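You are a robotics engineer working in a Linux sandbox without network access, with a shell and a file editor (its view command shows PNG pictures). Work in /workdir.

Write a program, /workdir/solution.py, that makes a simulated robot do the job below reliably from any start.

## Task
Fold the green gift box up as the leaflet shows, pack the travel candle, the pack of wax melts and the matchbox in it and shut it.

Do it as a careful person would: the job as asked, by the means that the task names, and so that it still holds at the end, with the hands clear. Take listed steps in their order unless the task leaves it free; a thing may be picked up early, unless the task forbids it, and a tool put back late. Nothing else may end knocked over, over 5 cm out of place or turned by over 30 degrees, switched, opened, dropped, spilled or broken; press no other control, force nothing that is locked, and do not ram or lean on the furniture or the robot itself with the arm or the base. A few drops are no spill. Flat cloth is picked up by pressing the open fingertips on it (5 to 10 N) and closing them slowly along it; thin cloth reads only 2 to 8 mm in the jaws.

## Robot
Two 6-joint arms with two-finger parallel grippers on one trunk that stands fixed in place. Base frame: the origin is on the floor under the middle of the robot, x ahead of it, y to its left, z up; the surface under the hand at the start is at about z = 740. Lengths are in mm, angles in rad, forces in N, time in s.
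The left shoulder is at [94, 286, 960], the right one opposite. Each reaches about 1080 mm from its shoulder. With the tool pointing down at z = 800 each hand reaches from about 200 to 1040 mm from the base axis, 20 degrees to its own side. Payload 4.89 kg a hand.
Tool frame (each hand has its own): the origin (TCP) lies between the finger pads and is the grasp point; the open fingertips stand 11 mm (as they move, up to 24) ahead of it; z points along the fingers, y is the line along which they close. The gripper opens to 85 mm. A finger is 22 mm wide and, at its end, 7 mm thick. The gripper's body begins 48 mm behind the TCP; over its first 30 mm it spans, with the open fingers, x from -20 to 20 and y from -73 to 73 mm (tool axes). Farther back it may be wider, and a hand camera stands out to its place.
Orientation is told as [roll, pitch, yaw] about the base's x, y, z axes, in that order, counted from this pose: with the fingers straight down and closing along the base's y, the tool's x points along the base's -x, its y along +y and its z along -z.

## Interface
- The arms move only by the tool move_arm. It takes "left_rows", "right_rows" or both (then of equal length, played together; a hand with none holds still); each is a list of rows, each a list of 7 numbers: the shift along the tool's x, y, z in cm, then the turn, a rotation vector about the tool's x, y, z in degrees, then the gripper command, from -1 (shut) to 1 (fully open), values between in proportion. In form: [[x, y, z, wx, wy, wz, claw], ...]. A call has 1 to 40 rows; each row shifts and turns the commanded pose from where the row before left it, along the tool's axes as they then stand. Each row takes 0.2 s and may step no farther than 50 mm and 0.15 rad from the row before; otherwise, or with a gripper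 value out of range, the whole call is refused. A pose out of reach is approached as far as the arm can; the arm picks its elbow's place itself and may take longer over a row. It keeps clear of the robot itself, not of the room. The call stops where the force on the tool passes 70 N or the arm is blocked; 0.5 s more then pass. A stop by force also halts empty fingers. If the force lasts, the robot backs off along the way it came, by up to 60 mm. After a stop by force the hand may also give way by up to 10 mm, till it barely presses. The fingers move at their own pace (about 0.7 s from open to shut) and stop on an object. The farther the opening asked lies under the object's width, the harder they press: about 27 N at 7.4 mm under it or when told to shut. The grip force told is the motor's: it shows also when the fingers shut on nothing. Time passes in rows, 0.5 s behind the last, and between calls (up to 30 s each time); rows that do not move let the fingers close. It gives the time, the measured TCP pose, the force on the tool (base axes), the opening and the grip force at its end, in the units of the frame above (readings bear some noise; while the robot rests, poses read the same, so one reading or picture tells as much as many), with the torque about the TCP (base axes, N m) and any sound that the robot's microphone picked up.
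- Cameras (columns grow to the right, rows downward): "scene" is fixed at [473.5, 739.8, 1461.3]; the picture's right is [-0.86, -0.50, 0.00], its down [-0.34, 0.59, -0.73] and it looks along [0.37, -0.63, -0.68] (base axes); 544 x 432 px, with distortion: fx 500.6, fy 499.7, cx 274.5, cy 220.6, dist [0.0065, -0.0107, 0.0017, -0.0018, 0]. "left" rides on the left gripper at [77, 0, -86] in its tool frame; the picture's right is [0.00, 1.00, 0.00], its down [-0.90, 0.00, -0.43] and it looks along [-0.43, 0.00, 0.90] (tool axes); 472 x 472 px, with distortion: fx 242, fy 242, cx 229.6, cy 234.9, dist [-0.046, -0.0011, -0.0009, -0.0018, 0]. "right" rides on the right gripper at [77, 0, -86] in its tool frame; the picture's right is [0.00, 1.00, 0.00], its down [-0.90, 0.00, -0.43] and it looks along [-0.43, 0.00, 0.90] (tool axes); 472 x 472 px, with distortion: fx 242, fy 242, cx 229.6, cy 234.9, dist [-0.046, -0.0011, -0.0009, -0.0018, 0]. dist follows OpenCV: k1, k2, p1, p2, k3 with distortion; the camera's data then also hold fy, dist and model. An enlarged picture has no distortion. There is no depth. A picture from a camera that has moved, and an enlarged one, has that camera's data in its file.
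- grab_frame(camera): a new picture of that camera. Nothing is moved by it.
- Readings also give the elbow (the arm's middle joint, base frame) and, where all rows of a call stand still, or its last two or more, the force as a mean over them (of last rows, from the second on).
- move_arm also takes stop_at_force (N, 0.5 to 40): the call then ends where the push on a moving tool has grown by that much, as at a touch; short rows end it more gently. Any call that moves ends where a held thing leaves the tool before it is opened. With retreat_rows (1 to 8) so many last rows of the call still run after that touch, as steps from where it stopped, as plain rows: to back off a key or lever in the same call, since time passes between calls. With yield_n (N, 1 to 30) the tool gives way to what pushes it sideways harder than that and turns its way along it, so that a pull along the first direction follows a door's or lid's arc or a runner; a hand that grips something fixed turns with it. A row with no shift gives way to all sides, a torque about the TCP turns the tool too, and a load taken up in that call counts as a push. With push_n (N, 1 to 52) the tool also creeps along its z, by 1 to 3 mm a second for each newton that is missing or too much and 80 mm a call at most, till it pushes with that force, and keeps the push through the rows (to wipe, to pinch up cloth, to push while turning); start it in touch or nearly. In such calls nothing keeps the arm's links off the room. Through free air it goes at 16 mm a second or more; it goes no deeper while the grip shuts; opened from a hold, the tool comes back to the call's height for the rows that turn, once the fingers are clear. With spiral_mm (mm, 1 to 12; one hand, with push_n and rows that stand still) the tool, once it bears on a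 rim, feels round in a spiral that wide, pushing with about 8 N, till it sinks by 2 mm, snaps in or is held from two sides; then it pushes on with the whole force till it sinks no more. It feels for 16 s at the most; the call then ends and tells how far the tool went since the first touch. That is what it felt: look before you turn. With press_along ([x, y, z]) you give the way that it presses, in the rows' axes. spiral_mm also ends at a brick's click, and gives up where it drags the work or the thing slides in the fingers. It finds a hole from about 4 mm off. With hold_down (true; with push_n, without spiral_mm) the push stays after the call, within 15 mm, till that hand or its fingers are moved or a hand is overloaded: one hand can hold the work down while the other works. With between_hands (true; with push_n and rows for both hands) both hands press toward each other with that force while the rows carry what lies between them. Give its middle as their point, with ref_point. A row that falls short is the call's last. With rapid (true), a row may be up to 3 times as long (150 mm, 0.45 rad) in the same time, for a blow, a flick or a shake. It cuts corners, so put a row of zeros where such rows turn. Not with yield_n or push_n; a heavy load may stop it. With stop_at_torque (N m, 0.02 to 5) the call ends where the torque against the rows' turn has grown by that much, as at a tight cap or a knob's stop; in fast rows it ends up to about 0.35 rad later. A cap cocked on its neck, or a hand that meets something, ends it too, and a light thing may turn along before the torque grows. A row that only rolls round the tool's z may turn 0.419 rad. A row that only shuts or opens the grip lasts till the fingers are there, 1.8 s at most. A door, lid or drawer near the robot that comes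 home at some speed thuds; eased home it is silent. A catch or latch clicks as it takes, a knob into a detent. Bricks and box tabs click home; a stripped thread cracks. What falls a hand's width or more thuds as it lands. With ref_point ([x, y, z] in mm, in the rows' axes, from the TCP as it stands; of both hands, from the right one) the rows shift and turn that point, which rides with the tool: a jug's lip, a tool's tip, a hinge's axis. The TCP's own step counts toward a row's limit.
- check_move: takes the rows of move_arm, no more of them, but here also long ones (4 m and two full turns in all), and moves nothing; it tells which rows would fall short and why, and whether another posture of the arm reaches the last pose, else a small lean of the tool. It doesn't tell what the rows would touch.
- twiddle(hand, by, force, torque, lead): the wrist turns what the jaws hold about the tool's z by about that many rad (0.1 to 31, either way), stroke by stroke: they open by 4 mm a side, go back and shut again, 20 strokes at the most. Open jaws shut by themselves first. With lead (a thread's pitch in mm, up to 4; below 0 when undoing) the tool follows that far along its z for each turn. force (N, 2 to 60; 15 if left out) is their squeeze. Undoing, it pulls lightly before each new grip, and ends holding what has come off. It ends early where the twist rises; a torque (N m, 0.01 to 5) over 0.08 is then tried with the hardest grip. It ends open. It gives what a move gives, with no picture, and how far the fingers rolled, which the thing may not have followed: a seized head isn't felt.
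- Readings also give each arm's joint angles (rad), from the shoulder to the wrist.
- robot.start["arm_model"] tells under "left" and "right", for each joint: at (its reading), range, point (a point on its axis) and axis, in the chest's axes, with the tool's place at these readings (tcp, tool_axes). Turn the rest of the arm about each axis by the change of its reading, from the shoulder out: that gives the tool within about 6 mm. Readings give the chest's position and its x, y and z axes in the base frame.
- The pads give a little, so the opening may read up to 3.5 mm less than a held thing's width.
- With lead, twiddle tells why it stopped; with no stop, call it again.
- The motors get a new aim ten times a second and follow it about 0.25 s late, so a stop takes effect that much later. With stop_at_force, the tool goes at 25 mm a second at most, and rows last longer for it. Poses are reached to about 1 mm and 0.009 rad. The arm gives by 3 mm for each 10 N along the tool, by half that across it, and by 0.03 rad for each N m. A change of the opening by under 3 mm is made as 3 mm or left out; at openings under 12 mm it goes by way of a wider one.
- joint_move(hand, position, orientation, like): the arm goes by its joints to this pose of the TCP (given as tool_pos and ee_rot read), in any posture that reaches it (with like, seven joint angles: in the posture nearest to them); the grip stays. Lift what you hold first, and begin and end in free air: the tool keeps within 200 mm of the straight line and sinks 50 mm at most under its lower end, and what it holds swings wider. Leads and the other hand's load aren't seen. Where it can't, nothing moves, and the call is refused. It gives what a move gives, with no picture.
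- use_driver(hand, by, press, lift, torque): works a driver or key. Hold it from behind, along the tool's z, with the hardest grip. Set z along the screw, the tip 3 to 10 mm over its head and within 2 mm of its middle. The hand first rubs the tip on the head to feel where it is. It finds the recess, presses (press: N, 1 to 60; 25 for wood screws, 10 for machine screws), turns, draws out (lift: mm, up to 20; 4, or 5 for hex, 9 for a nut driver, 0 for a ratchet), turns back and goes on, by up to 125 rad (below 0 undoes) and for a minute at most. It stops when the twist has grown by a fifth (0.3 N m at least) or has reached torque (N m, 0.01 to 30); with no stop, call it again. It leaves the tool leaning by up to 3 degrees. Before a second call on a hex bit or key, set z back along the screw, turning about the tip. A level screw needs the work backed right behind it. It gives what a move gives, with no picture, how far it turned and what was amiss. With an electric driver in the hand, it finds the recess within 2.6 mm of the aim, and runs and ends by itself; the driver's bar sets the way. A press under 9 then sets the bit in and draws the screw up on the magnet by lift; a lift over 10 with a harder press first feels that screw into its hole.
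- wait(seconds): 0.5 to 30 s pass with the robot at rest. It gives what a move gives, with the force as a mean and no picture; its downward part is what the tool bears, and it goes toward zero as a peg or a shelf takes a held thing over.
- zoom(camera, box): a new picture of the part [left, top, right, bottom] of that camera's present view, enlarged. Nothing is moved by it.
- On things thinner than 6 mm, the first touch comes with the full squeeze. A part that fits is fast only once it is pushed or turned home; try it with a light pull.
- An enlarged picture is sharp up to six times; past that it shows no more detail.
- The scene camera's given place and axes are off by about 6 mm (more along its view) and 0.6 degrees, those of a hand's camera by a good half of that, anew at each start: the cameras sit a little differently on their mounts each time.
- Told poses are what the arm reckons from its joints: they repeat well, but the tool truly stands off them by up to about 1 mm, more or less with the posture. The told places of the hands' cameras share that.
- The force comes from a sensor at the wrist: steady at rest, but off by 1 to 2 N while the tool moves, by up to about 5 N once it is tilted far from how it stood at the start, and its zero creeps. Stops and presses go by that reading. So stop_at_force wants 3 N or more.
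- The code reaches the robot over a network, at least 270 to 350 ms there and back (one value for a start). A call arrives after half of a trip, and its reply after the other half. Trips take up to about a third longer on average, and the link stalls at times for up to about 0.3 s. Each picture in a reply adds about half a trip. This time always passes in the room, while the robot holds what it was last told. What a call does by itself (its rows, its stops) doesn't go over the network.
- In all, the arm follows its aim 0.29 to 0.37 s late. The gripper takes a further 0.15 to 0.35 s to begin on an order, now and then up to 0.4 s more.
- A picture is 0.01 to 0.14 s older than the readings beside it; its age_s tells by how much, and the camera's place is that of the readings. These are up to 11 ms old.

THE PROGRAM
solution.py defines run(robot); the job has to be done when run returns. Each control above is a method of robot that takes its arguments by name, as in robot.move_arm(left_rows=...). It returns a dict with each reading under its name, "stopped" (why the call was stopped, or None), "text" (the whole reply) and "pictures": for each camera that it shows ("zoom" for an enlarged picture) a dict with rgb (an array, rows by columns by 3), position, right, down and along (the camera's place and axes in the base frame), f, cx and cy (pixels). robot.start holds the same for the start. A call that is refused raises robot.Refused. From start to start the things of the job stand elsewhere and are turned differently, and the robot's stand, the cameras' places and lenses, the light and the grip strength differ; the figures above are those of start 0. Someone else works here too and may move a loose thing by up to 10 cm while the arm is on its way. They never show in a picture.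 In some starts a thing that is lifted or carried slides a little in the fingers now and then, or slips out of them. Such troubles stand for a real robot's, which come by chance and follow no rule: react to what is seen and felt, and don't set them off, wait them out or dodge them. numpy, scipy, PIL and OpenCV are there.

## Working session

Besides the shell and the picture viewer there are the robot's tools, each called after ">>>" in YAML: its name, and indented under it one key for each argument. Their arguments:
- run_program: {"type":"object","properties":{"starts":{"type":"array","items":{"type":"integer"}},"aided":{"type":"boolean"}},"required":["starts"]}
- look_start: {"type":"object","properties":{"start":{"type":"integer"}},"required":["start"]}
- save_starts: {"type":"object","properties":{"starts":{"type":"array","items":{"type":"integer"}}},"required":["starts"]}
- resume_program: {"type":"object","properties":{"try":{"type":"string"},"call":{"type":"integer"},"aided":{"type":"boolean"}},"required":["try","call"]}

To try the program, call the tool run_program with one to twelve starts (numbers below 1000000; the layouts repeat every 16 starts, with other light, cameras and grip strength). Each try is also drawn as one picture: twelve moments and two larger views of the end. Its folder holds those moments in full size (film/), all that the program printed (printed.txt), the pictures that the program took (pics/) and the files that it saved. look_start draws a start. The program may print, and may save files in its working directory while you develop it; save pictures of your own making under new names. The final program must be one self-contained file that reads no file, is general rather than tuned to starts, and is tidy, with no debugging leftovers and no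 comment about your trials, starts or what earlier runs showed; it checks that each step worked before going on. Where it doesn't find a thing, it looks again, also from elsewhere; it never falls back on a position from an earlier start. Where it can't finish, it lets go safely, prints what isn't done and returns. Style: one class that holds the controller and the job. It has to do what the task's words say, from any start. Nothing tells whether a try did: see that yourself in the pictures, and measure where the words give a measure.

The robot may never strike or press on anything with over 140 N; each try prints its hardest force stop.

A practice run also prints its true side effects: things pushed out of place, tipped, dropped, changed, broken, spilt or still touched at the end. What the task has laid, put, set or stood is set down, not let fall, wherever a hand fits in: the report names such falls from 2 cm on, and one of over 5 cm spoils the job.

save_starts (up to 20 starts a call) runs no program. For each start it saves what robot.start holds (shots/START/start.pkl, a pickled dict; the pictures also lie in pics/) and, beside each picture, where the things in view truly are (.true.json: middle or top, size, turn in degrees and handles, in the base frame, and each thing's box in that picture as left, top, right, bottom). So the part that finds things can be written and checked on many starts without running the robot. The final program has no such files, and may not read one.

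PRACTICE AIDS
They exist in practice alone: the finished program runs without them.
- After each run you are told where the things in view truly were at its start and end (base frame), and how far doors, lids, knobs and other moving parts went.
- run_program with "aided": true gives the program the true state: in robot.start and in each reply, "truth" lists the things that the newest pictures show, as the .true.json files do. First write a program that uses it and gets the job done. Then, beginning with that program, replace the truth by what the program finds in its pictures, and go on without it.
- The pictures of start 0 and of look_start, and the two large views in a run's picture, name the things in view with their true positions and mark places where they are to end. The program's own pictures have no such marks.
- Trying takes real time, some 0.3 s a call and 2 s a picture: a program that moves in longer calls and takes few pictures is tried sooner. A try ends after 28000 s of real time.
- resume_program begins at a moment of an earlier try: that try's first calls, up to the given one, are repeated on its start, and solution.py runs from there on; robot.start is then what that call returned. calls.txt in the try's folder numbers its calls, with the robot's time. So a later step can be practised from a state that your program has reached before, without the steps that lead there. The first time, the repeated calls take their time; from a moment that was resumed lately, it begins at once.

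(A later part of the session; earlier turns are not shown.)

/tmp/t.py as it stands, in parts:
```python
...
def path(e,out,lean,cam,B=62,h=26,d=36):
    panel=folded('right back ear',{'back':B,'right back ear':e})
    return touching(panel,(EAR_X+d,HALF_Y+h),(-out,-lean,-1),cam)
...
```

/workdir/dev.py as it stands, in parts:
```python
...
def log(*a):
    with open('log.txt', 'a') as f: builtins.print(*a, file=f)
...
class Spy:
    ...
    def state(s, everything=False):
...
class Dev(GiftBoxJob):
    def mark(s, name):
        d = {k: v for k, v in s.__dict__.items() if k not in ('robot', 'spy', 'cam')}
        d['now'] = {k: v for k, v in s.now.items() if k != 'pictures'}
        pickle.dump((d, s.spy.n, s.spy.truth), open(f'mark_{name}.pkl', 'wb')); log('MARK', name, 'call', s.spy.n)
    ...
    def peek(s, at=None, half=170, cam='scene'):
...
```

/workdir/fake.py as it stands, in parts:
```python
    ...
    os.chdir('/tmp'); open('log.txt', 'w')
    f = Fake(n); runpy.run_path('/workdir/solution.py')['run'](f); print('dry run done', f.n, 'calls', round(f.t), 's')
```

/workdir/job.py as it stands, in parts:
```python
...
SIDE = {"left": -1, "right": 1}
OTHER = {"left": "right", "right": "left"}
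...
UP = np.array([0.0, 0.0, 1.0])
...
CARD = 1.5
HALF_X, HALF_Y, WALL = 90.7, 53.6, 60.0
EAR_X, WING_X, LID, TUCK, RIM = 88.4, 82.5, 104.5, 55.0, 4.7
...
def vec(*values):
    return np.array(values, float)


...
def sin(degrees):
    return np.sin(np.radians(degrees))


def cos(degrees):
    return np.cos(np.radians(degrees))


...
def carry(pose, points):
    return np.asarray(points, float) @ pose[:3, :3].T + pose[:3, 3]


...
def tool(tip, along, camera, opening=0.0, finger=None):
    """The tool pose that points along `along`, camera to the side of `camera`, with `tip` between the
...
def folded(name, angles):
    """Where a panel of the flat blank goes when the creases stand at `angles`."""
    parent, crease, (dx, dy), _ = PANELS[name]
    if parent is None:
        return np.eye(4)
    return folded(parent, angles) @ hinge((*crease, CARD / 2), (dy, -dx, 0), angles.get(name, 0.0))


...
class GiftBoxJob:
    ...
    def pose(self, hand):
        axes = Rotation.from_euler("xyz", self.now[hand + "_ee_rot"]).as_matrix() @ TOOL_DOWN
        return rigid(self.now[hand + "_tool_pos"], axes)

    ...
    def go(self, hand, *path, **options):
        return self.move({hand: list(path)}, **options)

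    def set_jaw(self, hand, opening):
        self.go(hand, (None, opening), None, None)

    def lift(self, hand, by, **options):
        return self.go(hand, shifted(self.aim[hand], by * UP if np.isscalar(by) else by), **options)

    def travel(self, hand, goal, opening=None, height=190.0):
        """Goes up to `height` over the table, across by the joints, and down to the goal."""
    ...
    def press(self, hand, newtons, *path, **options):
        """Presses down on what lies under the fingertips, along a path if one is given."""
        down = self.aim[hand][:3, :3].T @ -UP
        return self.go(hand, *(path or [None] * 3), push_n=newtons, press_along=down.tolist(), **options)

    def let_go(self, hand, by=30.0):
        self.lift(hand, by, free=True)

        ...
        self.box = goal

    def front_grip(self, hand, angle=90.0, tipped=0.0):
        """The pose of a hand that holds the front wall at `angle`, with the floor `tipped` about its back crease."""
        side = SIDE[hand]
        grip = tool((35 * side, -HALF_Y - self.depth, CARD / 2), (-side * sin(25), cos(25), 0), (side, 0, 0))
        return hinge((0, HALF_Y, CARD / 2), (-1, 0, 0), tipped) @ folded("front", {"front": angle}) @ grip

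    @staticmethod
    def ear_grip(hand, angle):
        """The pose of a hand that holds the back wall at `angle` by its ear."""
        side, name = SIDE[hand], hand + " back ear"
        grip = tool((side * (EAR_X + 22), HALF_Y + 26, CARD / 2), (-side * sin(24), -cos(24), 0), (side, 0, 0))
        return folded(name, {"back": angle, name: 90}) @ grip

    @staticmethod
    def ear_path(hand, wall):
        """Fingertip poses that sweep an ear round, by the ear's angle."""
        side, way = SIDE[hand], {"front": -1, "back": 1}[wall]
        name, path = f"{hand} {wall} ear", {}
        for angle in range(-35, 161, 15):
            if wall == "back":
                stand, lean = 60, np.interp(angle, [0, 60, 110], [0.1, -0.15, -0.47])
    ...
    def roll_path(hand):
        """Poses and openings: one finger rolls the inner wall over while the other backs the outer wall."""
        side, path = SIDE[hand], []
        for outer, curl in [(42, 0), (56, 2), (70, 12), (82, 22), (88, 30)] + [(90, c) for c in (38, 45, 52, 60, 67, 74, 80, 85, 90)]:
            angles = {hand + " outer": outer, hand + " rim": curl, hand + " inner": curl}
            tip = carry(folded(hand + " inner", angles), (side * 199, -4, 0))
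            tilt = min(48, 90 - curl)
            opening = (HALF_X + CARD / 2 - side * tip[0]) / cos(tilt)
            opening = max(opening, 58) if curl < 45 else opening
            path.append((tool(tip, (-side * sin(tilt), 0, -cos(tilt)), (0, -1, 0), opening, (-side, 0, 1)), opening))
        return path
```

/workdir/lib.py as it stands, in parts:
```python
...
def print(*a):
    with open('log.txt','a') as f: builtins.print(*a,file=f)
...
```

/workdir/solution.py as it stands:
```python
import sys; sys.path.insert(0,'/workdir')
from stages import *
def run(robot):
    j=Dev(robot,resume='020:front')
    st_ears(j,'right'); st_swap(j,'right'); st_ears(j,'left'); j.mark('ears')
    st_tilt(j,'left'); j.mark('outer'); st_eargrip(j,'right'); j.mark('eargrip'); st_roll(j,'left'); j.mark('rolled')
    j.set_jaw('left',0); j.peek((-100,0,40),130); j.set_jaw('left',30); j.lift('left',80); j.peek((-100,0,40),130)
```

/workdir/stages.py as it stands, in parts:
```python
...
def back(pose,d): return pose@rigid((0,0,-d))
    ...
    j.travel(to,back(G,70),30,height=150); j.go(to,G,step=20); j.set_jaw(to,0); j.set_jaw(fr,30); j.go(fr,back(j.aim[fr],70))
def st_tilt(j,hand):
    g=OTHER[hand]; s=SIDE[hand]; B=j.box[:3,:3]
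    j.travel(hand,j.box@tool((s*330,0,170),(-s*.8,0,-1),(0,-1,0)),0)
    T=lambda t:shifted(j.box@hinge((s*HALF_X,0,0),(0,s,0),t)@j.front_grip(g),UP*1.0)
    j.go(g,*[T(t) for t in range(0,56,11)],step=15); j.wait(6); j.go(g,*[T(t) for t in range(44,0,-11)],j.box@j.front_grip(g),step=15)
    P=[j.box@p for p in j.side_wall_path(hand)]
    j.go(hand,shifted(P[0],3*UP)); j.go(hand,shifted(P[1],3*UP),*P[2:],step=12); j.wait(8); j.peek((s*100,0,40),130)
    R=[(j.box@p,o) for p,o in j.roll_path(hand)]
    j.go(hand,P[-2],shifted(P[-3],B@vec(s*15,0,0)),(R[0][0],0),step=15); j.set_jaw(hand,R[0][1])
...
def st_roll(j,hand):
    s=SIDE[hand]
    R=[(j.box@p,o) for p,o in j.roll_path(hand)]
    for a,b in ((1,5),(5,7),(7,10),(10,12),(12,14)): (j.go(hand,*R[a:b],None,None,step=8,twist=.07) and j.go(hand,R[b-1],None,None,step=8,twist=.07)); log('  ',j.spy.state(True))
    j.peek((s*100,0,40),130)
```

>>> resume_program:
  try: "020_start0"
  call: 36
  aided: true

```text
start 0: the program ran to its end; ended at 306 s after 58 calls; force stops 0; side effects: gift box right back ear is still touched; picture: runs/021_start0/film.png
truly, at the start (base frame, mm): green gift box middle [723.0, 197.0, 741.0], turned -80.0 degrees; travel candle middle [932.0, 410.0, 753.0], turned -36.0 degrees; green gift box inside top [727.0, 198.0, 742.0], turned -80.0 degrees; pack of wax melts middle [807.0, -87.0, 749.0], turned -152.0 degrees; matchbox middle [899.0, -40.0, 748.0], turned -161.0 degrees; green gift box left front ear middle [624.0, 293.0, 741.0], turned to -0.0 degrees (shut 90.0, open 0.0); green gift box left inner wall middle [692.0, 379.0, 741.0], turned to 0.0 degrees (shut 90.0, open 0.0); green gift box left wall top middle [697.0, 348.0, 741.0], turned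 to 0.0 degrees (shut 90.0, open 0.0); green gift box left outer wall middle [703.0, 316.0, 741.0], turned to -0.0 degrees (shut 90.0, open 0.0); green gift box front wall middle [641.0, 183.0, 741.0], turned to 0.0 degrees (shut 90.0, open 0.0); green gift box right inner wall middle [754.0, 14.0, 741.0], turned to 0.0 degrees (shut 90.0, open 0.0); green gift box left back ear middle [785.0, 321.0, 741.0], turned to 0.0 degrees (shut 90.0, open 0.0); green gift box right front ear middle [661.0, 73.0, 741.0], turned to -0.0 degrees (shut 90.0, open 0.0); green gift box right wall top middle [749.0, 46.0, 741.0], turned to 0.0 degrees (shut 90.0, open 0.0); green gift box right outer wall middle [743.0, 78.0, 741.0], turned to -0.0 degrees (shut 90.0, open 0.0); green gift box back wall middle [805.0, 211.0, 741.0], turned to -0.0 degrees (shut 90.0, open 0.0)
truly, at the end (base frame, mm): green gift box middle [674.0, 111.0, 741.0], turned -92.0 degrees; travel candle middle [932.0, 410.0, 753.0], turned -36.0 degrees; green gift box inside top [678.0, 111.0, 742.0], turned -92.0 degrees; pack of wax melts middle [807.0, -87.0, 749.0], turned -152.0 degrees; matchbox middle [899.0, -40.0, 748.0], turned -161.0 degrees; green gift box right back ear middle [702.0, 21.0, 770.0], turned to 88.3 degrees (shut 90.0, open 0.0); green gift box left inner wall middle [677.0, 212.0, 808.0], turned to 38.6 degrees (shut 90.0, open 0.0); green gift box right front ear middle [638.0, 25.0, 771.0], turned to 92.7 degrees (shut 90.0, open 0.0); green gift box right outer wall middle [670.0, -10.0, 741.0], turned to 0.2 degrees (shut 90.0, open 0.0); green gift box left lid wing middle [736.0, 214.0, 854.0], turned to -0.9 degrees (shut 90.0, open 0.0); green gift box right lid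 wing middle [724.0, 5.0, 855.0], turned to 11.1 degrees (shut 90.0, open 0.0); green gift box left wall top middle [678.0, 238.0, 790.0], turned to 58.0 degrees (shut 90.0, open 0.0); green gift box right wall top middle [669.0, -42.0, 741.0], turned to -0.0 degrees (shut 90.0, open 0.0); green gift box left front ear middle [644.0, 201.0, 771.0], turned to 88.4 degrees (shut 90.0, open 0.0); green gift box back wall middle [728.0, 109.0, 771.0], turned to 88.1 degrees (shut 90.0, open 0.0); green gift box left outer wall middle [677.0, 220.0, 765.0], turned to 51.8 degrees (shut 90.0, open 0.0)
truly, parts that move: green gift box left front ear turns from 90 (shut) to 0 (open) degrees: -0 at the start, -4.4 to 156 on the way, 88.4 at the end; green gift box left inner wall turns from 90 (shut) to 0 (open) degrees: 0 at the start, 0 to 65.8 on the way, 38.6 at the end; green gift box left wall top turns from 90 (shut) to 0 (open) degrees: 0 at the start, 0 to 102 on the way, 58 at the end; green gift box left outer wall turns from 90 (shut) to 0 (open) degrees: -0 at the start, -0 to 90.5 on the way, 51.8 at the end; green gift box front wall turns from 90 (shut) to 0 (open) degrees: 0 at the start, -6.2 to 141.6 on the way, 84.8 at the end; green gift box right inner wall turns from 90 (shut) to 0 (open) degrees: 0 at the start, 0 to 0 on the way, -0 at the end; green gift box left back ear turns from 90 (shut) to 0 (open) degrees: 0 at the start, 0 to 160.8 on the way, 89.4 at the end; green gift box right front ear turns from 90 (shut) to 0 (open) degrees: -0 at the start, -4.4 to 92.8 on the way, 92.7 at the end
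```

```bash
cd /workdir && ./lg 100 150 | grep -v "peek<\|wait<st_ears $\|run [LR] $"; ./sheet 4
```

```text
[37] travel<st_ears R B=58 F=90 box@670,110,741,-90,0 matchbox@899,-40,748,-161,0 melts@807,-87,749,-152,0 candle@932,410,753,-36,0
[38] st_ears<run R F=[-2.  -3.9  1.4] B=62 Rbe=160 Rw=11
[40] st_ears<run R Rbe=96
[41] st_ears<run R F=[-1.5 -4.  -0.2] 
   state B=62 F=90 Lfe=-1 Rbe=96 Rw=11
   state B=62 F=90 Lfe=-1 Rbe=96 Rw=11
[50] travel<st_swap R 
[52] set_jaw<st_swap R o=1.9 
[53] set_jaw<st_swap L 
[55] travel<st_ears L 
[56] st_ears<run L B=64 Lbe=161
[58] st_ears<run L Lbe=96
   state B=64 F=90 Lbe=96 Lfe=-1 Rbe=96 Rfe=93
[62] st_ears<run L F=[2.4 3.4 1.4] Lfe=156
[64] st_ears<run L Lfe=93
   state B=64 F=90 Lbe=96 Lfe=93 Rbe=96 Rfe=93
MARK ears call 66
[67] travel<st_tilt L 
[68] st_tilt<run R o=1.9 Lo=55 box@671,150,816,-91,55
[69] wait<st_tilt 
[70] st_tilt<run R o=1.9 B=66 Lo=28 box@670,111,741,-90,0
[72] st_tilt<run L F=[ 0.7  4.3 -0.2] Lo=90
[73] wait<st_tilt 
   state B=66 F=90 Lbe=95 Lfe=92 Li=1 Lo=90 Lt=1 Rbe=96 Rfe=93
[75] st_tilt<run L Lo=50
[76] set_jaw<st_tilt L 
MARK outer call 76
[77] set_jaw<st_eargrip R F=85
   state F=85 Lbe=95 Lfe=92 Li=1 Lo=50 Lt=1 Rbe=96 Rfe=93
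[81] set_jaw<st_eargrip R o=1.9 Rbe=90 box@671,109,741,-90,0
[82] st_eargrip<run R o=1.9 B=88 box@673,110,741,-91,0
   state B=88 LID=-1 Li=1 Lo=50 Lt=1 Rbe=89 Rfe=93 Rw=11
MARK eargrip call 83
[84] st_roll<run L Li=13 Lo=90 Lt=40 box@671,109,741,-90,0
   Lbe=95 Lfe=92 Li=13 Lo=90 Lt=40 Rbe=90 Rfe=93 Rw=11
[85] st_roll<run L Lt=72
   Lbe=95 Lfe=92 Li=12 Lo=90 Lt=72 Rbe=90 Rfe=93 Rw=11
[86] st_roll<run L Li=33 Lt=98
   Lbe=95 Lfe=92 Li=33 Lo=90 Lt=98 Rbe=90 Rfe=93 Rw=11
[87] st_roll<run L Lbe=92 Lfe=90 Li=58 Lt=102
   B=88 Lbe=92 Lfe=90 Li=58 Lo=90 Lt=102 Rbe=90 Rfe=93 Rw=11
[88] st_roll<run L F=[ 1.9 -6.8  5.3] o=17.1 Lbe=89 Li=64 Lt=100 box@670,111,741,-90,0
    left off by [ 0.4 -2.8  2.9] 1.1deg
   B=88 Lbe=89 Lfe=89 Li=64 Lo=89 Lt=100 Rbe=89 Rfe=93 Rw=11
   state B=88 F=86 Lbe=89 Lfe=89 Li=65 Lo=89 Lt=100 Rbe=89 Rw=11
MARK rolled call 89
[90] set_jaw<run L F=[ 1.7 -6.5  5.4] o=17.1 
    left off by [ 0.3 -2.8  2.9] 1.0deg
   state B=88 F=86 Lbe=89 Lfe=89 Li=66 Lo=89 Lt=99 Rbe=89 Rw=11
[92] set_jaw<run L Lt=91 box@671,109,741,-90,0
    left off by [ 0.3 -3.5  3.4] 1.2deg
[93] lift<run L Li=39 Lo=52 Lt=58 box@674,111,741,-92,0
   state B=88 Lbe=89 Lfe=88 Li=39 Lo=52 Lt=58 Rbe=88 Rw=11
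```

```bash
cd /workdir
python3 - <<'EOF'
s=open('job.py').read()
a=s.index('        for outer, curl in [(42, 0)')
s=s[:a]+'''        for outer, curl in [(42, 0), (56, 2), (70, 12), (82, 22), (88, 30)] + [(90, c) for c in (38, 45, 52, 59, 66, 72)]:
            angles = {hand + " outer": outer, hand + " rim": curl, hand + " inner": curl}
            tip = carry(folded(hand + " inner", angles), (side * np.interp(curl, [45, 60], [199, 204]), -4, 0))
            tilt = np.interp(curl, [45, 72], [48, 0])
            opening = (HALF_X + CARD / 2 - side * tip[0]) / cos(tilt)
            opening = max(opening, 58) if curl < 45 else opening
            path.append((tool(tip, (-side * sin(tilt), 0, -cos(tilt)), (0, -1, 0), opening, (-side, 0, 1)), opening))
        for opening in (28, 21, 14, 6):
            path.append((tool((side * (HALF_X + CARD / 2), -4, tip[2]), -UP, (0, -1, 0), opening, (side, 0, 0)), opening))
        return path
'''
open('job.py','w').write(s)
s=open('stages.py').read()
s=s.replace("((1,5),(5,7),(7,10),(10,12),(12,14))","((1,7),(7,11),(11,12),(12,13),(13,14),(14,15))").replace("log('  ',j.spy.state(True))","j.now['text'].count('click') and log('CLICK')")
open('stages.py','w').write(s)
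open('solution.py','w').write('''import sys; sys.path.insert(0,'/workdir')
from stages import *
def run(robot):
    j=Dev(robot,resume='021:eargrip'); st_roll(j,'left'); j.mark('rolled')
    j.set_jaw('left',0); j.peek((-90,0,20),70,'right'); j.set_jaw('left',30); j.lift('left',80); j.peek((-90,0,20),70,'right')
''')
EOF
python3 fake.py
```

```text
dry run done 98 calls 26 s
```

>>> resume_program:
  try: "021_start0"
  call: 83
  aided: true

```text
start 0: the program ran to its end; ended at 311 s after 15 calls; force stops 0; side effects: gift box right back ear is still touched; picture: runs/022_start0/film.png
truly, at the start (base frame, mm): green gift box middle [723.0, 197.0, 741.0], turned -80.0 degrees; travel candle middle [932.0, 410.0, 753.0], turned -36.0 degrees; green gift box inside top [727.0, 198.0, 742.0], turned -80.0 degrees; pack of wax melts middle [807.0, -87.0, 749.0], turned -152.0 degrees; matchbox middle [899.0, -40.0, 748.0], turned -161.0 degrees; green gift box left front ear middle [624.0, 293.0, 741.0], turned to -0.0 degrees (shut 90.0, open 0.0); green gift box left inner wall middle [692.0, 379.0, 741.0], turned to 0.0 degrees (shut 90.0, open 0.0); green gift box left wall top middle [697.0, 348.0, 741.0], turned to 0.0 degrees (shut 90.0, open 0.0); green gift box left outer wall middle [703.0, 316.0, 741.0], turned to -0.0 degrees (shut 90.0, open 0.0); green gift box front wall middle [641.0, 183.0, 741.0], turned to 0.0 degrees (shut 90.0, open 0.0); green gift box right inner wall middle [754.0, 14.0, 741.0], turned to 0.0 degrees (shut 90.0, open 0.0); green gift box left back ear middle [785.0, 321.0, 741.0], turned to 0.0 degrees (shut 90.0, open 0.0); green gift box right front ear middle [661.0, 73.0, 741.0], turned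 to -0.0 degrees (shut 90.0, open 0.0); green gift box right wall top middle [749.0, 46.0, 741.0], turned to 0.0 degrees (shut 90.0, open 0.0); green gift box right outer wall middle [743.0, 78.0, 741.0], turned to -0.0 degrees (shut 90.0, open 0.0); green gift box back wall middle [805.0, 211.0, 741.0], turned to -0.0 degrees (shut 90.0, open 0.0)
truly, at the end (base frame, mm): green gift box middle [671.0, 109.0, 741.0], turned -90.0 degrees; travel candle middle [932.0, 410.0, 753.0], turned -36.0 degrees; green gift box inside top [675.0, 109.0, 742.0], turned -90.0 degrees; pack of wax melts middle [807.0, -87.0, 749.0], turned -152.0 degrees; matchbox middle [899.0, -40.0, 748.0], turned -161.0 degrees; green gift box right back ear middle [702.0, 21.0, 770.0], turned to 89.7 degrees (shut 90.0, open 0.0); green gift box right front ear middle [638.0, 22.0, 771.0], turned to 92.7 degrees (shut 90.0, open 0.0); green gift box right outer wall middle [671.0, -11.0, 741.0], turned to 0.3 degrees (shut 90.0, open 0.0); green gift box left wall top middle [672.0, 198.0, 801.0], turned to 82.1 degrees (shut 90.0, open 0.0); green gift box left lid wing middle [731.0, 214.0, 854.0], turned to -0.9 degrees (shut 90.0, open 0.0); green gift box right lid wing middle [725.0, 5.0, 855.0], turned to 11.1 degrees (shut 90.0, open 0.0); green gift box right wall top middle [670.0, -44.0, 741.0], turned to -0.0 degrees (shut 90.0, open 0.0); green gift box back wall middle [726.0, 109.0, 771.0], turned to 88.0 degrees (shut 90.0, open 0.0); green gift box left inner wall middle [672.0, 195.0, 772.0], turned to 97.2 degrees (shut 90.0, open 0.0); green gift box left outer wall middle [672.0, 201.0, 771.0], turned to 89.6 degrees (shut 90.0, open 0.0); green gift box left front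 ear middle [639.0, 198.0, 771.0], turned to 89.5 degrees (shut 90.0, open 0.0)
truly, parts that move: green gift box left front ear turns from 90 (shut) to 0 (open) degrees: -0 at the start, -1.3 to 156 on the way, 89.5 at the end; green gift box left inner wall turns from 90 (shut) to 0 (open) degrees: 0 at the start, 0 to 106.9 on the way, 97.2 at the end; green gift box left wall top turns from 90 (shut) to 0 (open) degrees: 0 at the start, 0 to 102.4 on the way, 82.1 at the end; green gift box left outer wall turns from 90 (shut) to 0 (open) degrees: -0 at the start, -0 to 90.4 on the way, 89.6 at the end; green gift box front wall turns from 90 (shut) to 0 (open) degrees: 0 at the start, 0 to 90 on the way, 85.9 at the end; green gift box right inner wall turns from 90 (shut) to 0 (open) degrees: 0 at the start, 0 to 0 on the way, -0 at the end; green gift box left back ear turns from 90 (shut) to 0 (open) degrees: 0 at the start, 0 to 160.8 on the way, 89.5 at the end; green gift box right front ear turns from 90 (shut) to 0 (open) degrees: -0 at the start, -1.3 to 155.5 on the way, 92.7 at the end
```

```bash
cd /workdir && ./lg 100 170 | grep -v "peek<\|wait<st_ears $\|run [LR] $"; ./sheet 3
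```

```text
[84] st_roll<run L Lbe=95 Lfe=92 Li=12 Lo=90 Lt=74 Rbe=90 Rfe=93 Rw=11 box@671,109,741,-90,0 matchbox@899,-40,748,-161,0 melts@807,-87,749,-152,0 candle@932,410,753,-36,0
[85] st_roll<run L F=86 Lfe=91 Li=41 Lt=101
[86] st_roll<run L Lbe=93 Li=48
[87] st_roll<run L B=88 Li=56
[88] st_roll<run L o=15.6 Lbe=89 Li=70 Lt=96
[89] st_roll<run L F=[ 0.7 -3.6  2.4] o=11.8 Li=92 Lt=80 box@671,111,741,-91,0
   state Lbe=89 Lfe=89 Li=93 Lo=89 Lt=80 Rbe=89 Rfe=93 Rw=11
MARK rolled call 91
[92] set_jaw<run L F=[-0.9  0.7  5.4] o=6.5 Li=107 Lt=73 box@671,109,741,-90,0
   state Lbe=90 Lfe=90 Li=107 Lo=90 Lt=73 Rbe=90 Rfe=93 Rw=11
[95] set_jaw<run L Li=98 Lt=82
   state B=88 Lfe=90 Li=97 Lo=90 Lt=82 Rbe=90 Rfe=93 Rw=11
```

View /tmp/a.png

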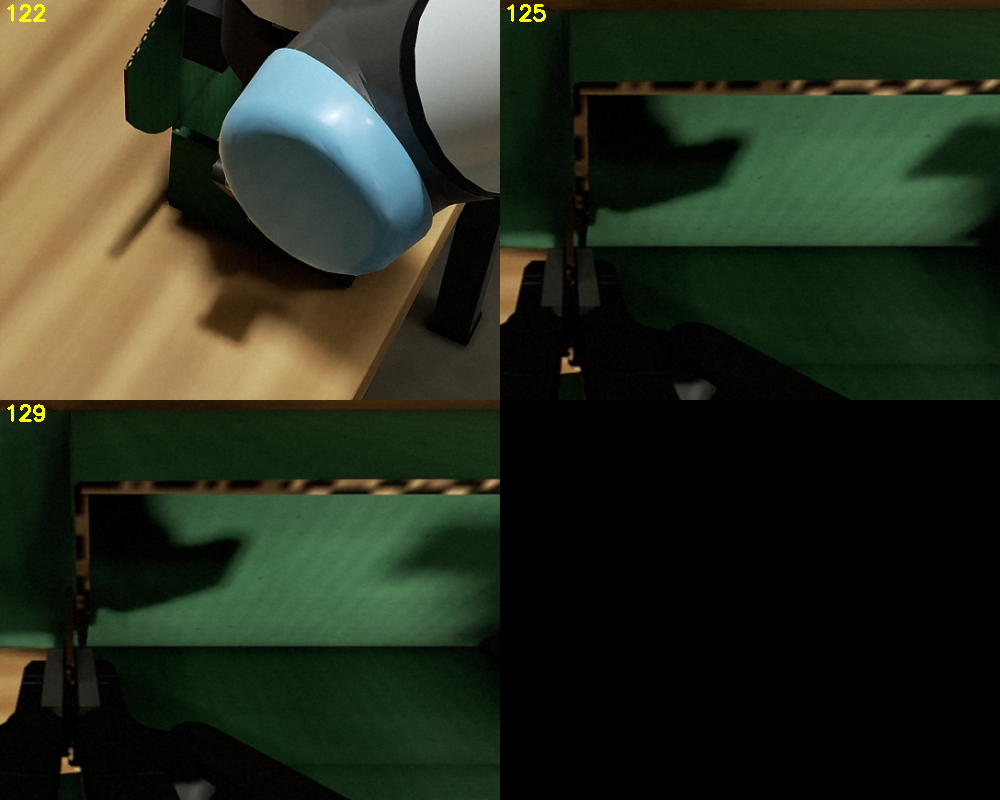

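```bash
cd /workdir && tail -16 runs/022_start0/calls.txt | cut -c1-200; python3 -c "
import pickle
d,n,T=pickle.load(open('runs/022_start0/mark_rolled.pkl','rb')); print(list(d['now'].keys()))"
```

```text
83 283.5 s zoom
84 289.6 s move_arm
85 294.0 s move_arm
86 295.6 s move_arm
87 297.9 s move_arm
88 300.2 s move_arm
89 302.5 s move_arm
90 302.8 s grab_frame
91 303.3 s zoom
92 305.1 s move_arm
93 305.4 s grab_frame
94 305.9 s zoom
95 308.3 s move_arm
96 309.9 s move_arm
97 310.2 s grab_frame
98 310.7 s zoom
['stopped', 'text', 'clock', 'left_tool_pos', 'left_ee_rot', 'left_ft_force', 'left_mean force', 'left_moment', 'left_opening', 'left_grasp_force', 'left_joint angles', 'left_elbow', 'right_tool_pos', 'right_ee_rot', 'right_ft_force', 'right_mean force', 'right_moment', 'right_opening', 'right_grasp_force', 'right_joint angles', 'right_elbow', "left joints allow a turn about the tool's z of", 'chest position', 'chest axes', 'truth']
```

```bash
cd /workdir
python3 - <<'EOF'
s=open('job.py').read()
s=s.replace("for opening in (28, 21, 14, 6):","for opening in (28, 21, 14, 6):")
s=s.replace('''    @staticmethod
    def ear_path''','''    @staticmethod
    def wall_grip(hand):
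        """The pose of a hand that holds the finished side wall."""
        return tool((SIDE[hand] * (HALF_X - RIM / 2), -12, 26), (0, sin(22), -cos(22)), (0, -1, 0))

    @staticmethod
    def ear_path''')
open('job.py','w').write(s)
s=open('stages.py').read()
s=s.replace("def st_tilt(j,hand):","def st_tilt(j,hand,grip=None):").replace("g=OTHER[hand]; s=SIDE[hand]; B=j.box[:3,:3]\n    j.travel(hand,j.box@tool((s*330","g=OTHER[hand]; s=SIDE[hand]; B=j.box[:3,:3]; grip=j.front_grip(g) if grip is None else grip\n    j.travel(hand,j.box@tool((s*330")
s=s.replace("t)@j.front_grip(g),UP*1.0)","t)@grip,UP*1.0)").replace("range(44,0,-11)],j.box@j.front_grip(g)","range(44,0,-11)],j.box@grip")
s=s.replace("    j.peek((s*100,0,40),130)\n","    j.set_jaw(hand,0); log(repr(j.now['text'][-300:]))\n")
s=s.replace("(s*330,0,170)","(s*380,0,170)")
open('stages.py','w').write(s)
open('solution.py','w').write('''import sys; sys.path.insert(0,'/workdir')
from stages import *
def run(robot):
    j=Dev(robot,resume='022:rolled'); j.set_jaw('left',0); log(j.now['text']); j.set_jaw('left',22)
    W=j.wall_grip('left'); j.go('left',j.box@W); j.set_jaw('left',0)
    j.set_jaw('right',25); j.go('right',back(j.aim['right'],90))
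    st_tilt(j,'right',W); st_roll(j,'right'); j.set_jaw('right',30); j.lift('right',80); j.peek(); j.mark('box')
''')
EOF
sed -i "s/j.wait(8); j.peek((s\*100,0,40),130)/j.wait(8)/" stages.py; python3 fake.py
```

```text
dry run done 117 calls 56 s
```

>>> resume_program:
  try: "022_start0"
  call: 91
  aided: true

```text
start 0: the program ran to its end; ended at 382 s after 27 calls; force stops 0; side effects: gift box left side is still touched; gift box left inner is still touched; picture: runs/023_start0/film.png
truly, at the start (base frame, mm): green gift box middle [723.0, 197.0, 741.0], turned -80.0 degrees; travel candle middle [932.0, 410.0, 753.0], turned -36.0 degrees; green gift box inside top [727.0, 198.0, 742.0], turned -80.0 degrees; pack of wax melts middle [807.0, -87.0, 749.0], turned -152.0 degrees; matchbox middle [899.0, -40.0, 748.0], turned -161.0 degrees; green gift box left front ear middle [624.0, 293.0, 741.0], turned to -0.0 degrees (shut 90.0, open 0.0); green gift box left inner wall middle [692.0, 379.0, 741.0], turned to 0.0 degrees (shut 90.0, open 0.0); green gift box left wall top middle [697.0, 348.0, 741.0], turned to 0.0 degrees (shut 90.0, open 0.0); green gift box left outer wall middle [703.0, 316.0, 741.0], turned to -0.0 degrees (shut 90.0, open 0.0); green gift box front wall middle [641.0, 183.0, 741.0], turned to 0.0 degrees (shut 90.0, open 0.0); green gift box right inner wall middle [754.0, 14.0, 741.0], turned to 0.0 degrees (shut 90.0, open 0.0); green gift box left back ear middle [785.0, 321.0, 741.0], turned to 0.0 degrees (shut 90.0, open 0.0); green gift box right front ear middle [661.0, 73.0, 741.0], turned to -0.0 degrees (shut 90.0, open 0.0); green gift box right wall top middle [749.0, 46.0, 741.0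], turned to 0.0 degrees (shut 90.0, open 0.0); green gift box right outer wall middle [743.0, 78.0, 741.0], turned to -0.0 degrees (shut 90.0, open 0.0); green gift box back wall middle [805.0, 211.0, 741.0], turned to -0.0 degrees (shut 90.0, open 0.0)
truly, at the end (base frame, mm): green gift box middle [672.0, 109.0, 741.0], turned -90.0 degrees; travel candle middle [932.0, 410.0, 753.0], turned -36.0 degrees; green gift box inside top [676.0, 109.0, 742.0], turned -90.0 degrees; pack of wax melts middle [807.0, -87.0, 749.0], turned -152.0 degrees; matchbox middle [899.0, -40.0, 748.0], turned -161.0 degrees; green gift box left front ear middle [639.0, 197.0, 771.0], turned to 89.5 degrees (shut 90.0, open 0.0); green gift box left wall top middle [672.0, 197.0, 801.0], turned to 84.1 degrees (shut 90.0, open 0.0); green gift box left inner wall middle [672.0, 195.0, 772.0], turned to 96.3 degrees (shut 90.0, open 0.0); green gift box left outer wall middle [672.0, 200.0, 771.0], turned to 89.9 degrees (shut 90.0, open 0.0); green gift box left back ear middle [705.0, 198.0, 771.0], turned to 89.5 degrees (shut 90.0, open 0.0); green gift box right wall top middle [673.0, 20.0, 801.0], turned to 80.1 degrees (shut 90.0, open 0.0); green gift box right lid wing middle [733.0, 5.0, 855.0], turned to 13.2 degrees (shut 90.0, open 0.0); green gift box right inner wall middle [673.0, 23.0, 772.0], turned to 99.2 degrees (shut 90.0, open 0.0); green gift box front wall middle [616.0, 109.0, 771.0], turned to 84.9 degrees (shut 90.0, open 0.0); green gift box right outer wall middle [673.0, 18.0, 771.0], turned to 89.6 degrees (shut 90.0, open 0.0); green gift box right front ear middle [640.0, 20.0, 771.0], turned to 89.4 degrees (shut 90.0, open 0.0)
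truly, parts that move: green gift box left front ear turns from 90 (shut) to 0 (open) degrees: -0 at the start, -0 to 92.4 on the way, 89.5 at the end; green gift box left inner wall turns from 90 (shut) to 0 (open) degrees: 0 at the start, 0 to 107.1 on the way, 96.3 at the end; green gift box left wall top turns from 90 (shut) to 0 (open) degrees: 0 at the start, 0 to 102.4 on the way, 84.1 at the end; green gift box left outer wall turns from 90 (shut) to 0 (open) degrees: -0 at the start, -0 to 90.4 on the way, 89.9 at the end; green gift box front wall turns from 90 (shut) to 0 (open) degrees: 0 at the start, 0 to 85.9 on the way, 84.9 at the end; green gift box right inner wall turns from 90 (shut) to 0 (open) degrees: 0 at the start, 0 to 105 on the way, 99.2 at the end; green gift box left back ear turns from 90 (shut) to 0 (open) degrees: 0 at the start, 0 to 95.2 on the way, 89.5 at the end; green gift box right front ear turns from 90 (shut) to 0 (open) degrees: -0 at the start, -0 to 94.2 on the way, 89.4 at the end
```

```bash
cd /workdir && ./lg 100 330 | grep -v "peek<\|wait<st_ears $\|run [LR] $\|^left_\|^right_"; ./sheet 1
```

```text
[92] set_jaw<run L F=[-1.5  0.1  4.1] o=6.5 Lbe=90 Lfe=90 Li=107 Lo=90 Lt=73 Rbe=90 Rfe=93 Rw=11 box@671,109,741,-90,0 matchbox@899,-40,748,-161,0 melts@807,-87,749,-152,0 candle@932,410,753,-36,0
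clock: 305.2
left joints allow a turn about the tool's z of: [3.142, -2.793]
chest position: [-0.2, -0.0, 960.1]
chest axes: [[1.0, 0.0, 0.0001], [0.0, 1.0, 0.0], [-0.0001, 0.0, 1.0]]
[93] set_jaw<run L Li=97 Lt=82
[94] run<_run_code L F=85
[95] set_jaw<run L o=6.5 B=88 Lt=84
[97] run<_run_code R 
[98] travel<st_tilt R 
[99] st_tilt<run L o=6.5 box@672,69,817,-89,54
[100] wait<st_tilt 
[101] st_tilt<run L o=6.5 box@673,109,741,-90,0
[102] st_tilt<run R F=[-1.1 -3.9 -0.2] 
[103] st_tilt<run R F=[-0.9 -5.  -0.9] Ro=90 Rw=13
[104] wait<st_tilt 
[105] st_tilt<run R B=85 Ro=50
[106] set_jaw<st_tilt R 
[107] st_roll<run R Rbe=96 Ri=12 Ro=91 Rt=74
[108] st_roll<run R Rbe=94 Ri=49 Rt=94
[109] st_roll<run R Rbe=91 Rfe=90 Ri=55
[110] st_roll<run R Ri=63 Rt=95
[111] st_roll<run R STOP in row 3 (right hand): the held thing left the tool; the comma Ri=79 Ro=89 Rt=84
[112] st_roll<run R Ri=81 Rt=88
[113] st_roll<run R o=7.6 Ri=105 Rt=73
[114] set_jaw<st_roll R o=6.5 Rt=75
"g: 6.5\nright_grasp_force: 24.3\nright_joint angles: [0.449, 0.824, 0.0, 1.339, 2.164, 1.569, 0.445]\nright_elbow: [338.0, -278.3, 1249.3]\nright joints allow a turn about the tool's z of: [2.618, -3.491]\nchest position: [-0.1, -0.0, 960.1]\nchest axes: [[1.0, 0.0, 0.0], [0.0, 1.0, 0.0], [0.0, 0.0, 1.0]]"
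[115] set_jaw<run R Ri=100 Rt=80
   state F=85 Lbe=90 Lfe=90 Li=96 Lo=90 Lt=84 Rfe=89 Ri=99 Ro=90 Rt=80 Rw=13
MARK box call 118
```

```bash
cd /workdir
cat > solution.py <<'EOF'
import sys; sys.path.insert(0,'/workdir')
from stages import *
def run(robot):
    j=Dev(robot,resume='023:box'); j.spy.loud=True; h='right'
    j.set_jaw(h,0)
    p=j.box@tool((88,-4,66),-UP,(0,-1,0)); j.go(h,p); 
    for n in (5,15,30):
        j.press(h,n); log(n,j.spy.state(True),j.pose(h)[2,3]-740-24)
    j.let_go(h,30); log(j.spy.state(True))
    j.go(h,j.box@tool((40,-10,110),(.5,0,-1),(-1,-.6,0)),step=20); j.peek((85,0,10),60,'right')
    j.lift(h,vec(0,-150,80)); j.set_jaw('left',25); j.go('left',back(j.aim['left'],80)); j.lift('left',vec(-100,250,0)); j.peek((0,0,50),130)
EOF
python3 fake.py
```

```text
125 ['run:10'] {'arms': (-35, 8, 29, 37)}
128 ['lift:291', 'run:11'] {'arms': (-17, 0, 28, 37)}
dry run done 133 calls 22 s
```

```bash
cd /workdir && python3 - <<'EOF'
s=open('solution.py').read()
a=s.index("    j.go(h,j.box@tool((40")
s=s[:a]+'''    j.set_jaw('left',25); j.go('left',back(j.aim['left'],80)); j.lift('left',vec(-100,250,0)); j.mark('free')
    j.go(h,j.box@tool((60,-10,130),(0,.1,-1),(-1,-.6,0)),step=20); j.peek((85,10,10),50,'right')
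    j.lift(h,vec(0,-200,60));  j.peek((0,0,50),130)
'''
open('solution.py','w').write(s)
EOF
python3 fake.py
```

```text
dry run done 133 calls 23 s
```

>>> resume_program:
  try: "023_start0"
  call: 118
  aided: true

```text
start 0: the program ran to its end; ended at 406 s after 15 calls; force stops 0; side effects: none; picture: runs/024_start0/film.png
truly, at the start (base frame, mm): green gift box middle [723.0, 197.0, 741.0], turned -80.0 degrees; travel candle middle [932.0, 410.0, 753.0], turned -36.0 degrees; green gift box inside top [727.0, 198.0, 742.0], turned -80.0 degrees; pack of wax melts middle [807.0, -87.0, 749.0], turned -152.0 degrees; matchbox middle [899.0, -40.0, 748.0], turned -161.0 degrees; green gift box left front ear middle [624.0, 293.0, 741.0], turned to -0.0 degrees (shut 90.0, open 0.0); green gift box left inner wall middle [692.0, 379.0, 741.0], turned to 0.0 degrees (shut 90.0, open 0.0); green gift box left wall top middle [697.0, 348.0, 741.0], turned to 0.0 degrees (shut 90.0, open 0.0); green gift box left outer wall middle [703.0, 316.0, 741.0], turned to -0.0 degrees (shut 90.0, open 0.0); green gift box front wall middle [641.0, 183.0, 741.0], turned to 0.0 degrees (shut 90.0, open 0.0); green gift box right inner wall middle [754.0, 14.0, 741.0], turned to 0.0 degrees (shut 90.0, open 0.0); green gift box left back ear middle [785.0, 321.0, 741.0], turned to 0.0 degrees (shut 90.0, open 0.0); green gift box right front ear middle [661.0, 73.0, 741.0], turned to -0.0 degrees (shut 90.0, open 0.0); green gift box right wall top middle [749.0, 46.0, 741.0], turned to 0.0 degrees (shut 90.0, open 0.0); green gift box right outer wall middle [743.0, 78.0, 741.0], turned to -0.0 degrees (shut 90.0, open 0.0); green gift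 box back wall middle [805.0, 211.0, 741.0], turned to -0.0 degrees (shut 90.0, open 0.0)
truly, at the end (base frame, mm): green gift box middle [673.0, 109.0, 741.0], turned -90.0 degrees; travel candle middle [932.0, 410.0, 753.0], turned -36.0 degrees; green gift box inside top [677.0, 109.0, 742.0], turned -90.0 degrees; pack of wax melts middle [807.0, -87.0, 749.0], turned -152.0 degrees; matchbox middle [899.0, -40.0, 748.0], turned -161.0 degrees; green gift box right lid wing middle [730.0, 5.0, 855.0], turned to 13.2 degrees (shut 90.0, open 0.0); green gift box right wall top middle [673.0, 20.0, 801.0], turned to 95.3 degrees (shut 90.0, open 0.0); green gift box right outer wall middle [673.0, 18.0, 771.0], turned to 89.6 degrees (shut 90.0, open 0.0); green gift box right front ear middle [641.0, 20.0, 771.0], turned to 89.5 degrees (shut 90.0, open 0.0); green gift box right inner wall middle [673.0, 23.0, 771.0], turned to 84.4 degrees (shut 90.0, open 0.0); green gift box right back ear middle [705.0, 21.0, 771.0], turned to 89.4 degrees (shut 90.0, open 0.0); green gift box tuck flap middle [742.0, 109.0, 932.0], turned to 0.9 degrees (shut 90.0, open 0.0); green gift box lid middle [735.0, 109.0, 853.0], turned to -1.5 degrees (shut 90.0, open 0.0); green gift box left front ear middle [640.0, 198.0, 771.0], turned to 89.4 degrees (shut 90.0, open 0.0); green gift box left wall top middle [672.0, 198.0, 801.0], turned to 84.4 degrees (shut 90.0, open 0.0); green gift box left outer wall middle [672.0, 200.0, 771.0], turned to 89.5 degrees (shut 90.0, open 0.0)
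truly, parts that move: green gift box left front ear turns from 90 (shut) to 0 (open) degrees: -0 at the start, -0 to 89.8 on the way, 89.4 at the end; green gift box left inner wall turns from 90 (shut) to 0 (open) degrees: 0 at the start, 0 to 107.1 on the way, 94.9 at the end; green gift box left wall top turns from 90 (shut) to 0 (open) degrees: 0 at the start, 0 to 84.4 on the way, 84.4 at the end; green gift box left outer wall turns from 90 (shut) to 0 (open) degrees: -0 at the start, -0 to 90.3 on the way, 89.5 at the end; green gift box front wall turns from 90 (shut) to 0 (open) degrees: 0 at the start, 0 to 86.3 on the way, 86.3 at the end; green gift box right inner wall turns from 90 (shut) to 0 (open) degrees: 0 at the start, 0 to 105 on the way, 84.4 at the end; green gift box left back ear turns from 90 (shut) to 0 (open) degrees: 0 at the start, 0 to 89.5 on the way, 89.4 at the end; green gift box right front ear turns from 90 (shut) to 0 (open) degrees: -0 at the start, -0 to 94.2 on the way, 89.5 at the end
```

```bash
cd /workdir && ./lg 100 200 | grep -v "peek<\|wait<st_ears $\|run [LR] $\|^left_\|^right_"; ./sheet 2
```

```text
[119] set_jaw<run R F=85 Lbe=90 Lfe=90 Li=96 Lo=90 Lt=84 Rfe=89 Ri=99 Ro=90 Rt=80 Rw=13 box@672,109,741,-90,0 matchbox@899,-40,748,-161,0 melts@807,-87,749,-152,0 candle@932,410,753,-36,0
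[120] run<_run_code R Rbe=89
[121] press<run R F=[-0.6 -0.4  4.4] !heard: click, click Ri=91 Rt=88
5 Lbe=90 Lfe=90 Li=96 Lo=90 Lt=84 Rbe=89 Rfe=89 Ri=91 Ro=90 Rt=88 Rw=13 61.799999999999955
[122] press<run R F=[ 0.  -0.1 14.3] 
15 Lbe=90 Lfe=90 Li=96 Lo=90 Lt=84 Rbe=90 Rfe=90 Ri=91 Ro=90 Rt=88 Rw=13 61.5
[123] press<run R F=[-5.3 -1.3 30.3] Ri=84 Rt=96
30 Lbe=90 Lfe=90 Li=96 Lo=90 Lt=84 Rbe=90 Rfe=90 Ri=84 Ro=90 Rt=96 Rw=13 61.10000000000002
[124] lift<let_go R 
    right off by [-0.5 -0.6 -9.9] 0.2deg
Lbe=90 Lfe=90 Li=96 Lo=90 Lt=84 Rbe=89 Rfe=89 Ri=84 Ro=90 Rt=96 Rw=13
[126] run<_run_code L 
[127] lift<run L B=86
MARK free call 127
[128] run<_run_code R 
   state B=86 F=86 LID=-2 Lt=84 Rbe=89 Rfe=90 Ri=84 Ro=90 Rt=95 Rw=13
   state LID=-2 Lfe=89 Li=95 Lo=90 Lt=84 Rbe=89 Rfe=90 Ri=84 Ro=90 Rt=95 Rw=13
```

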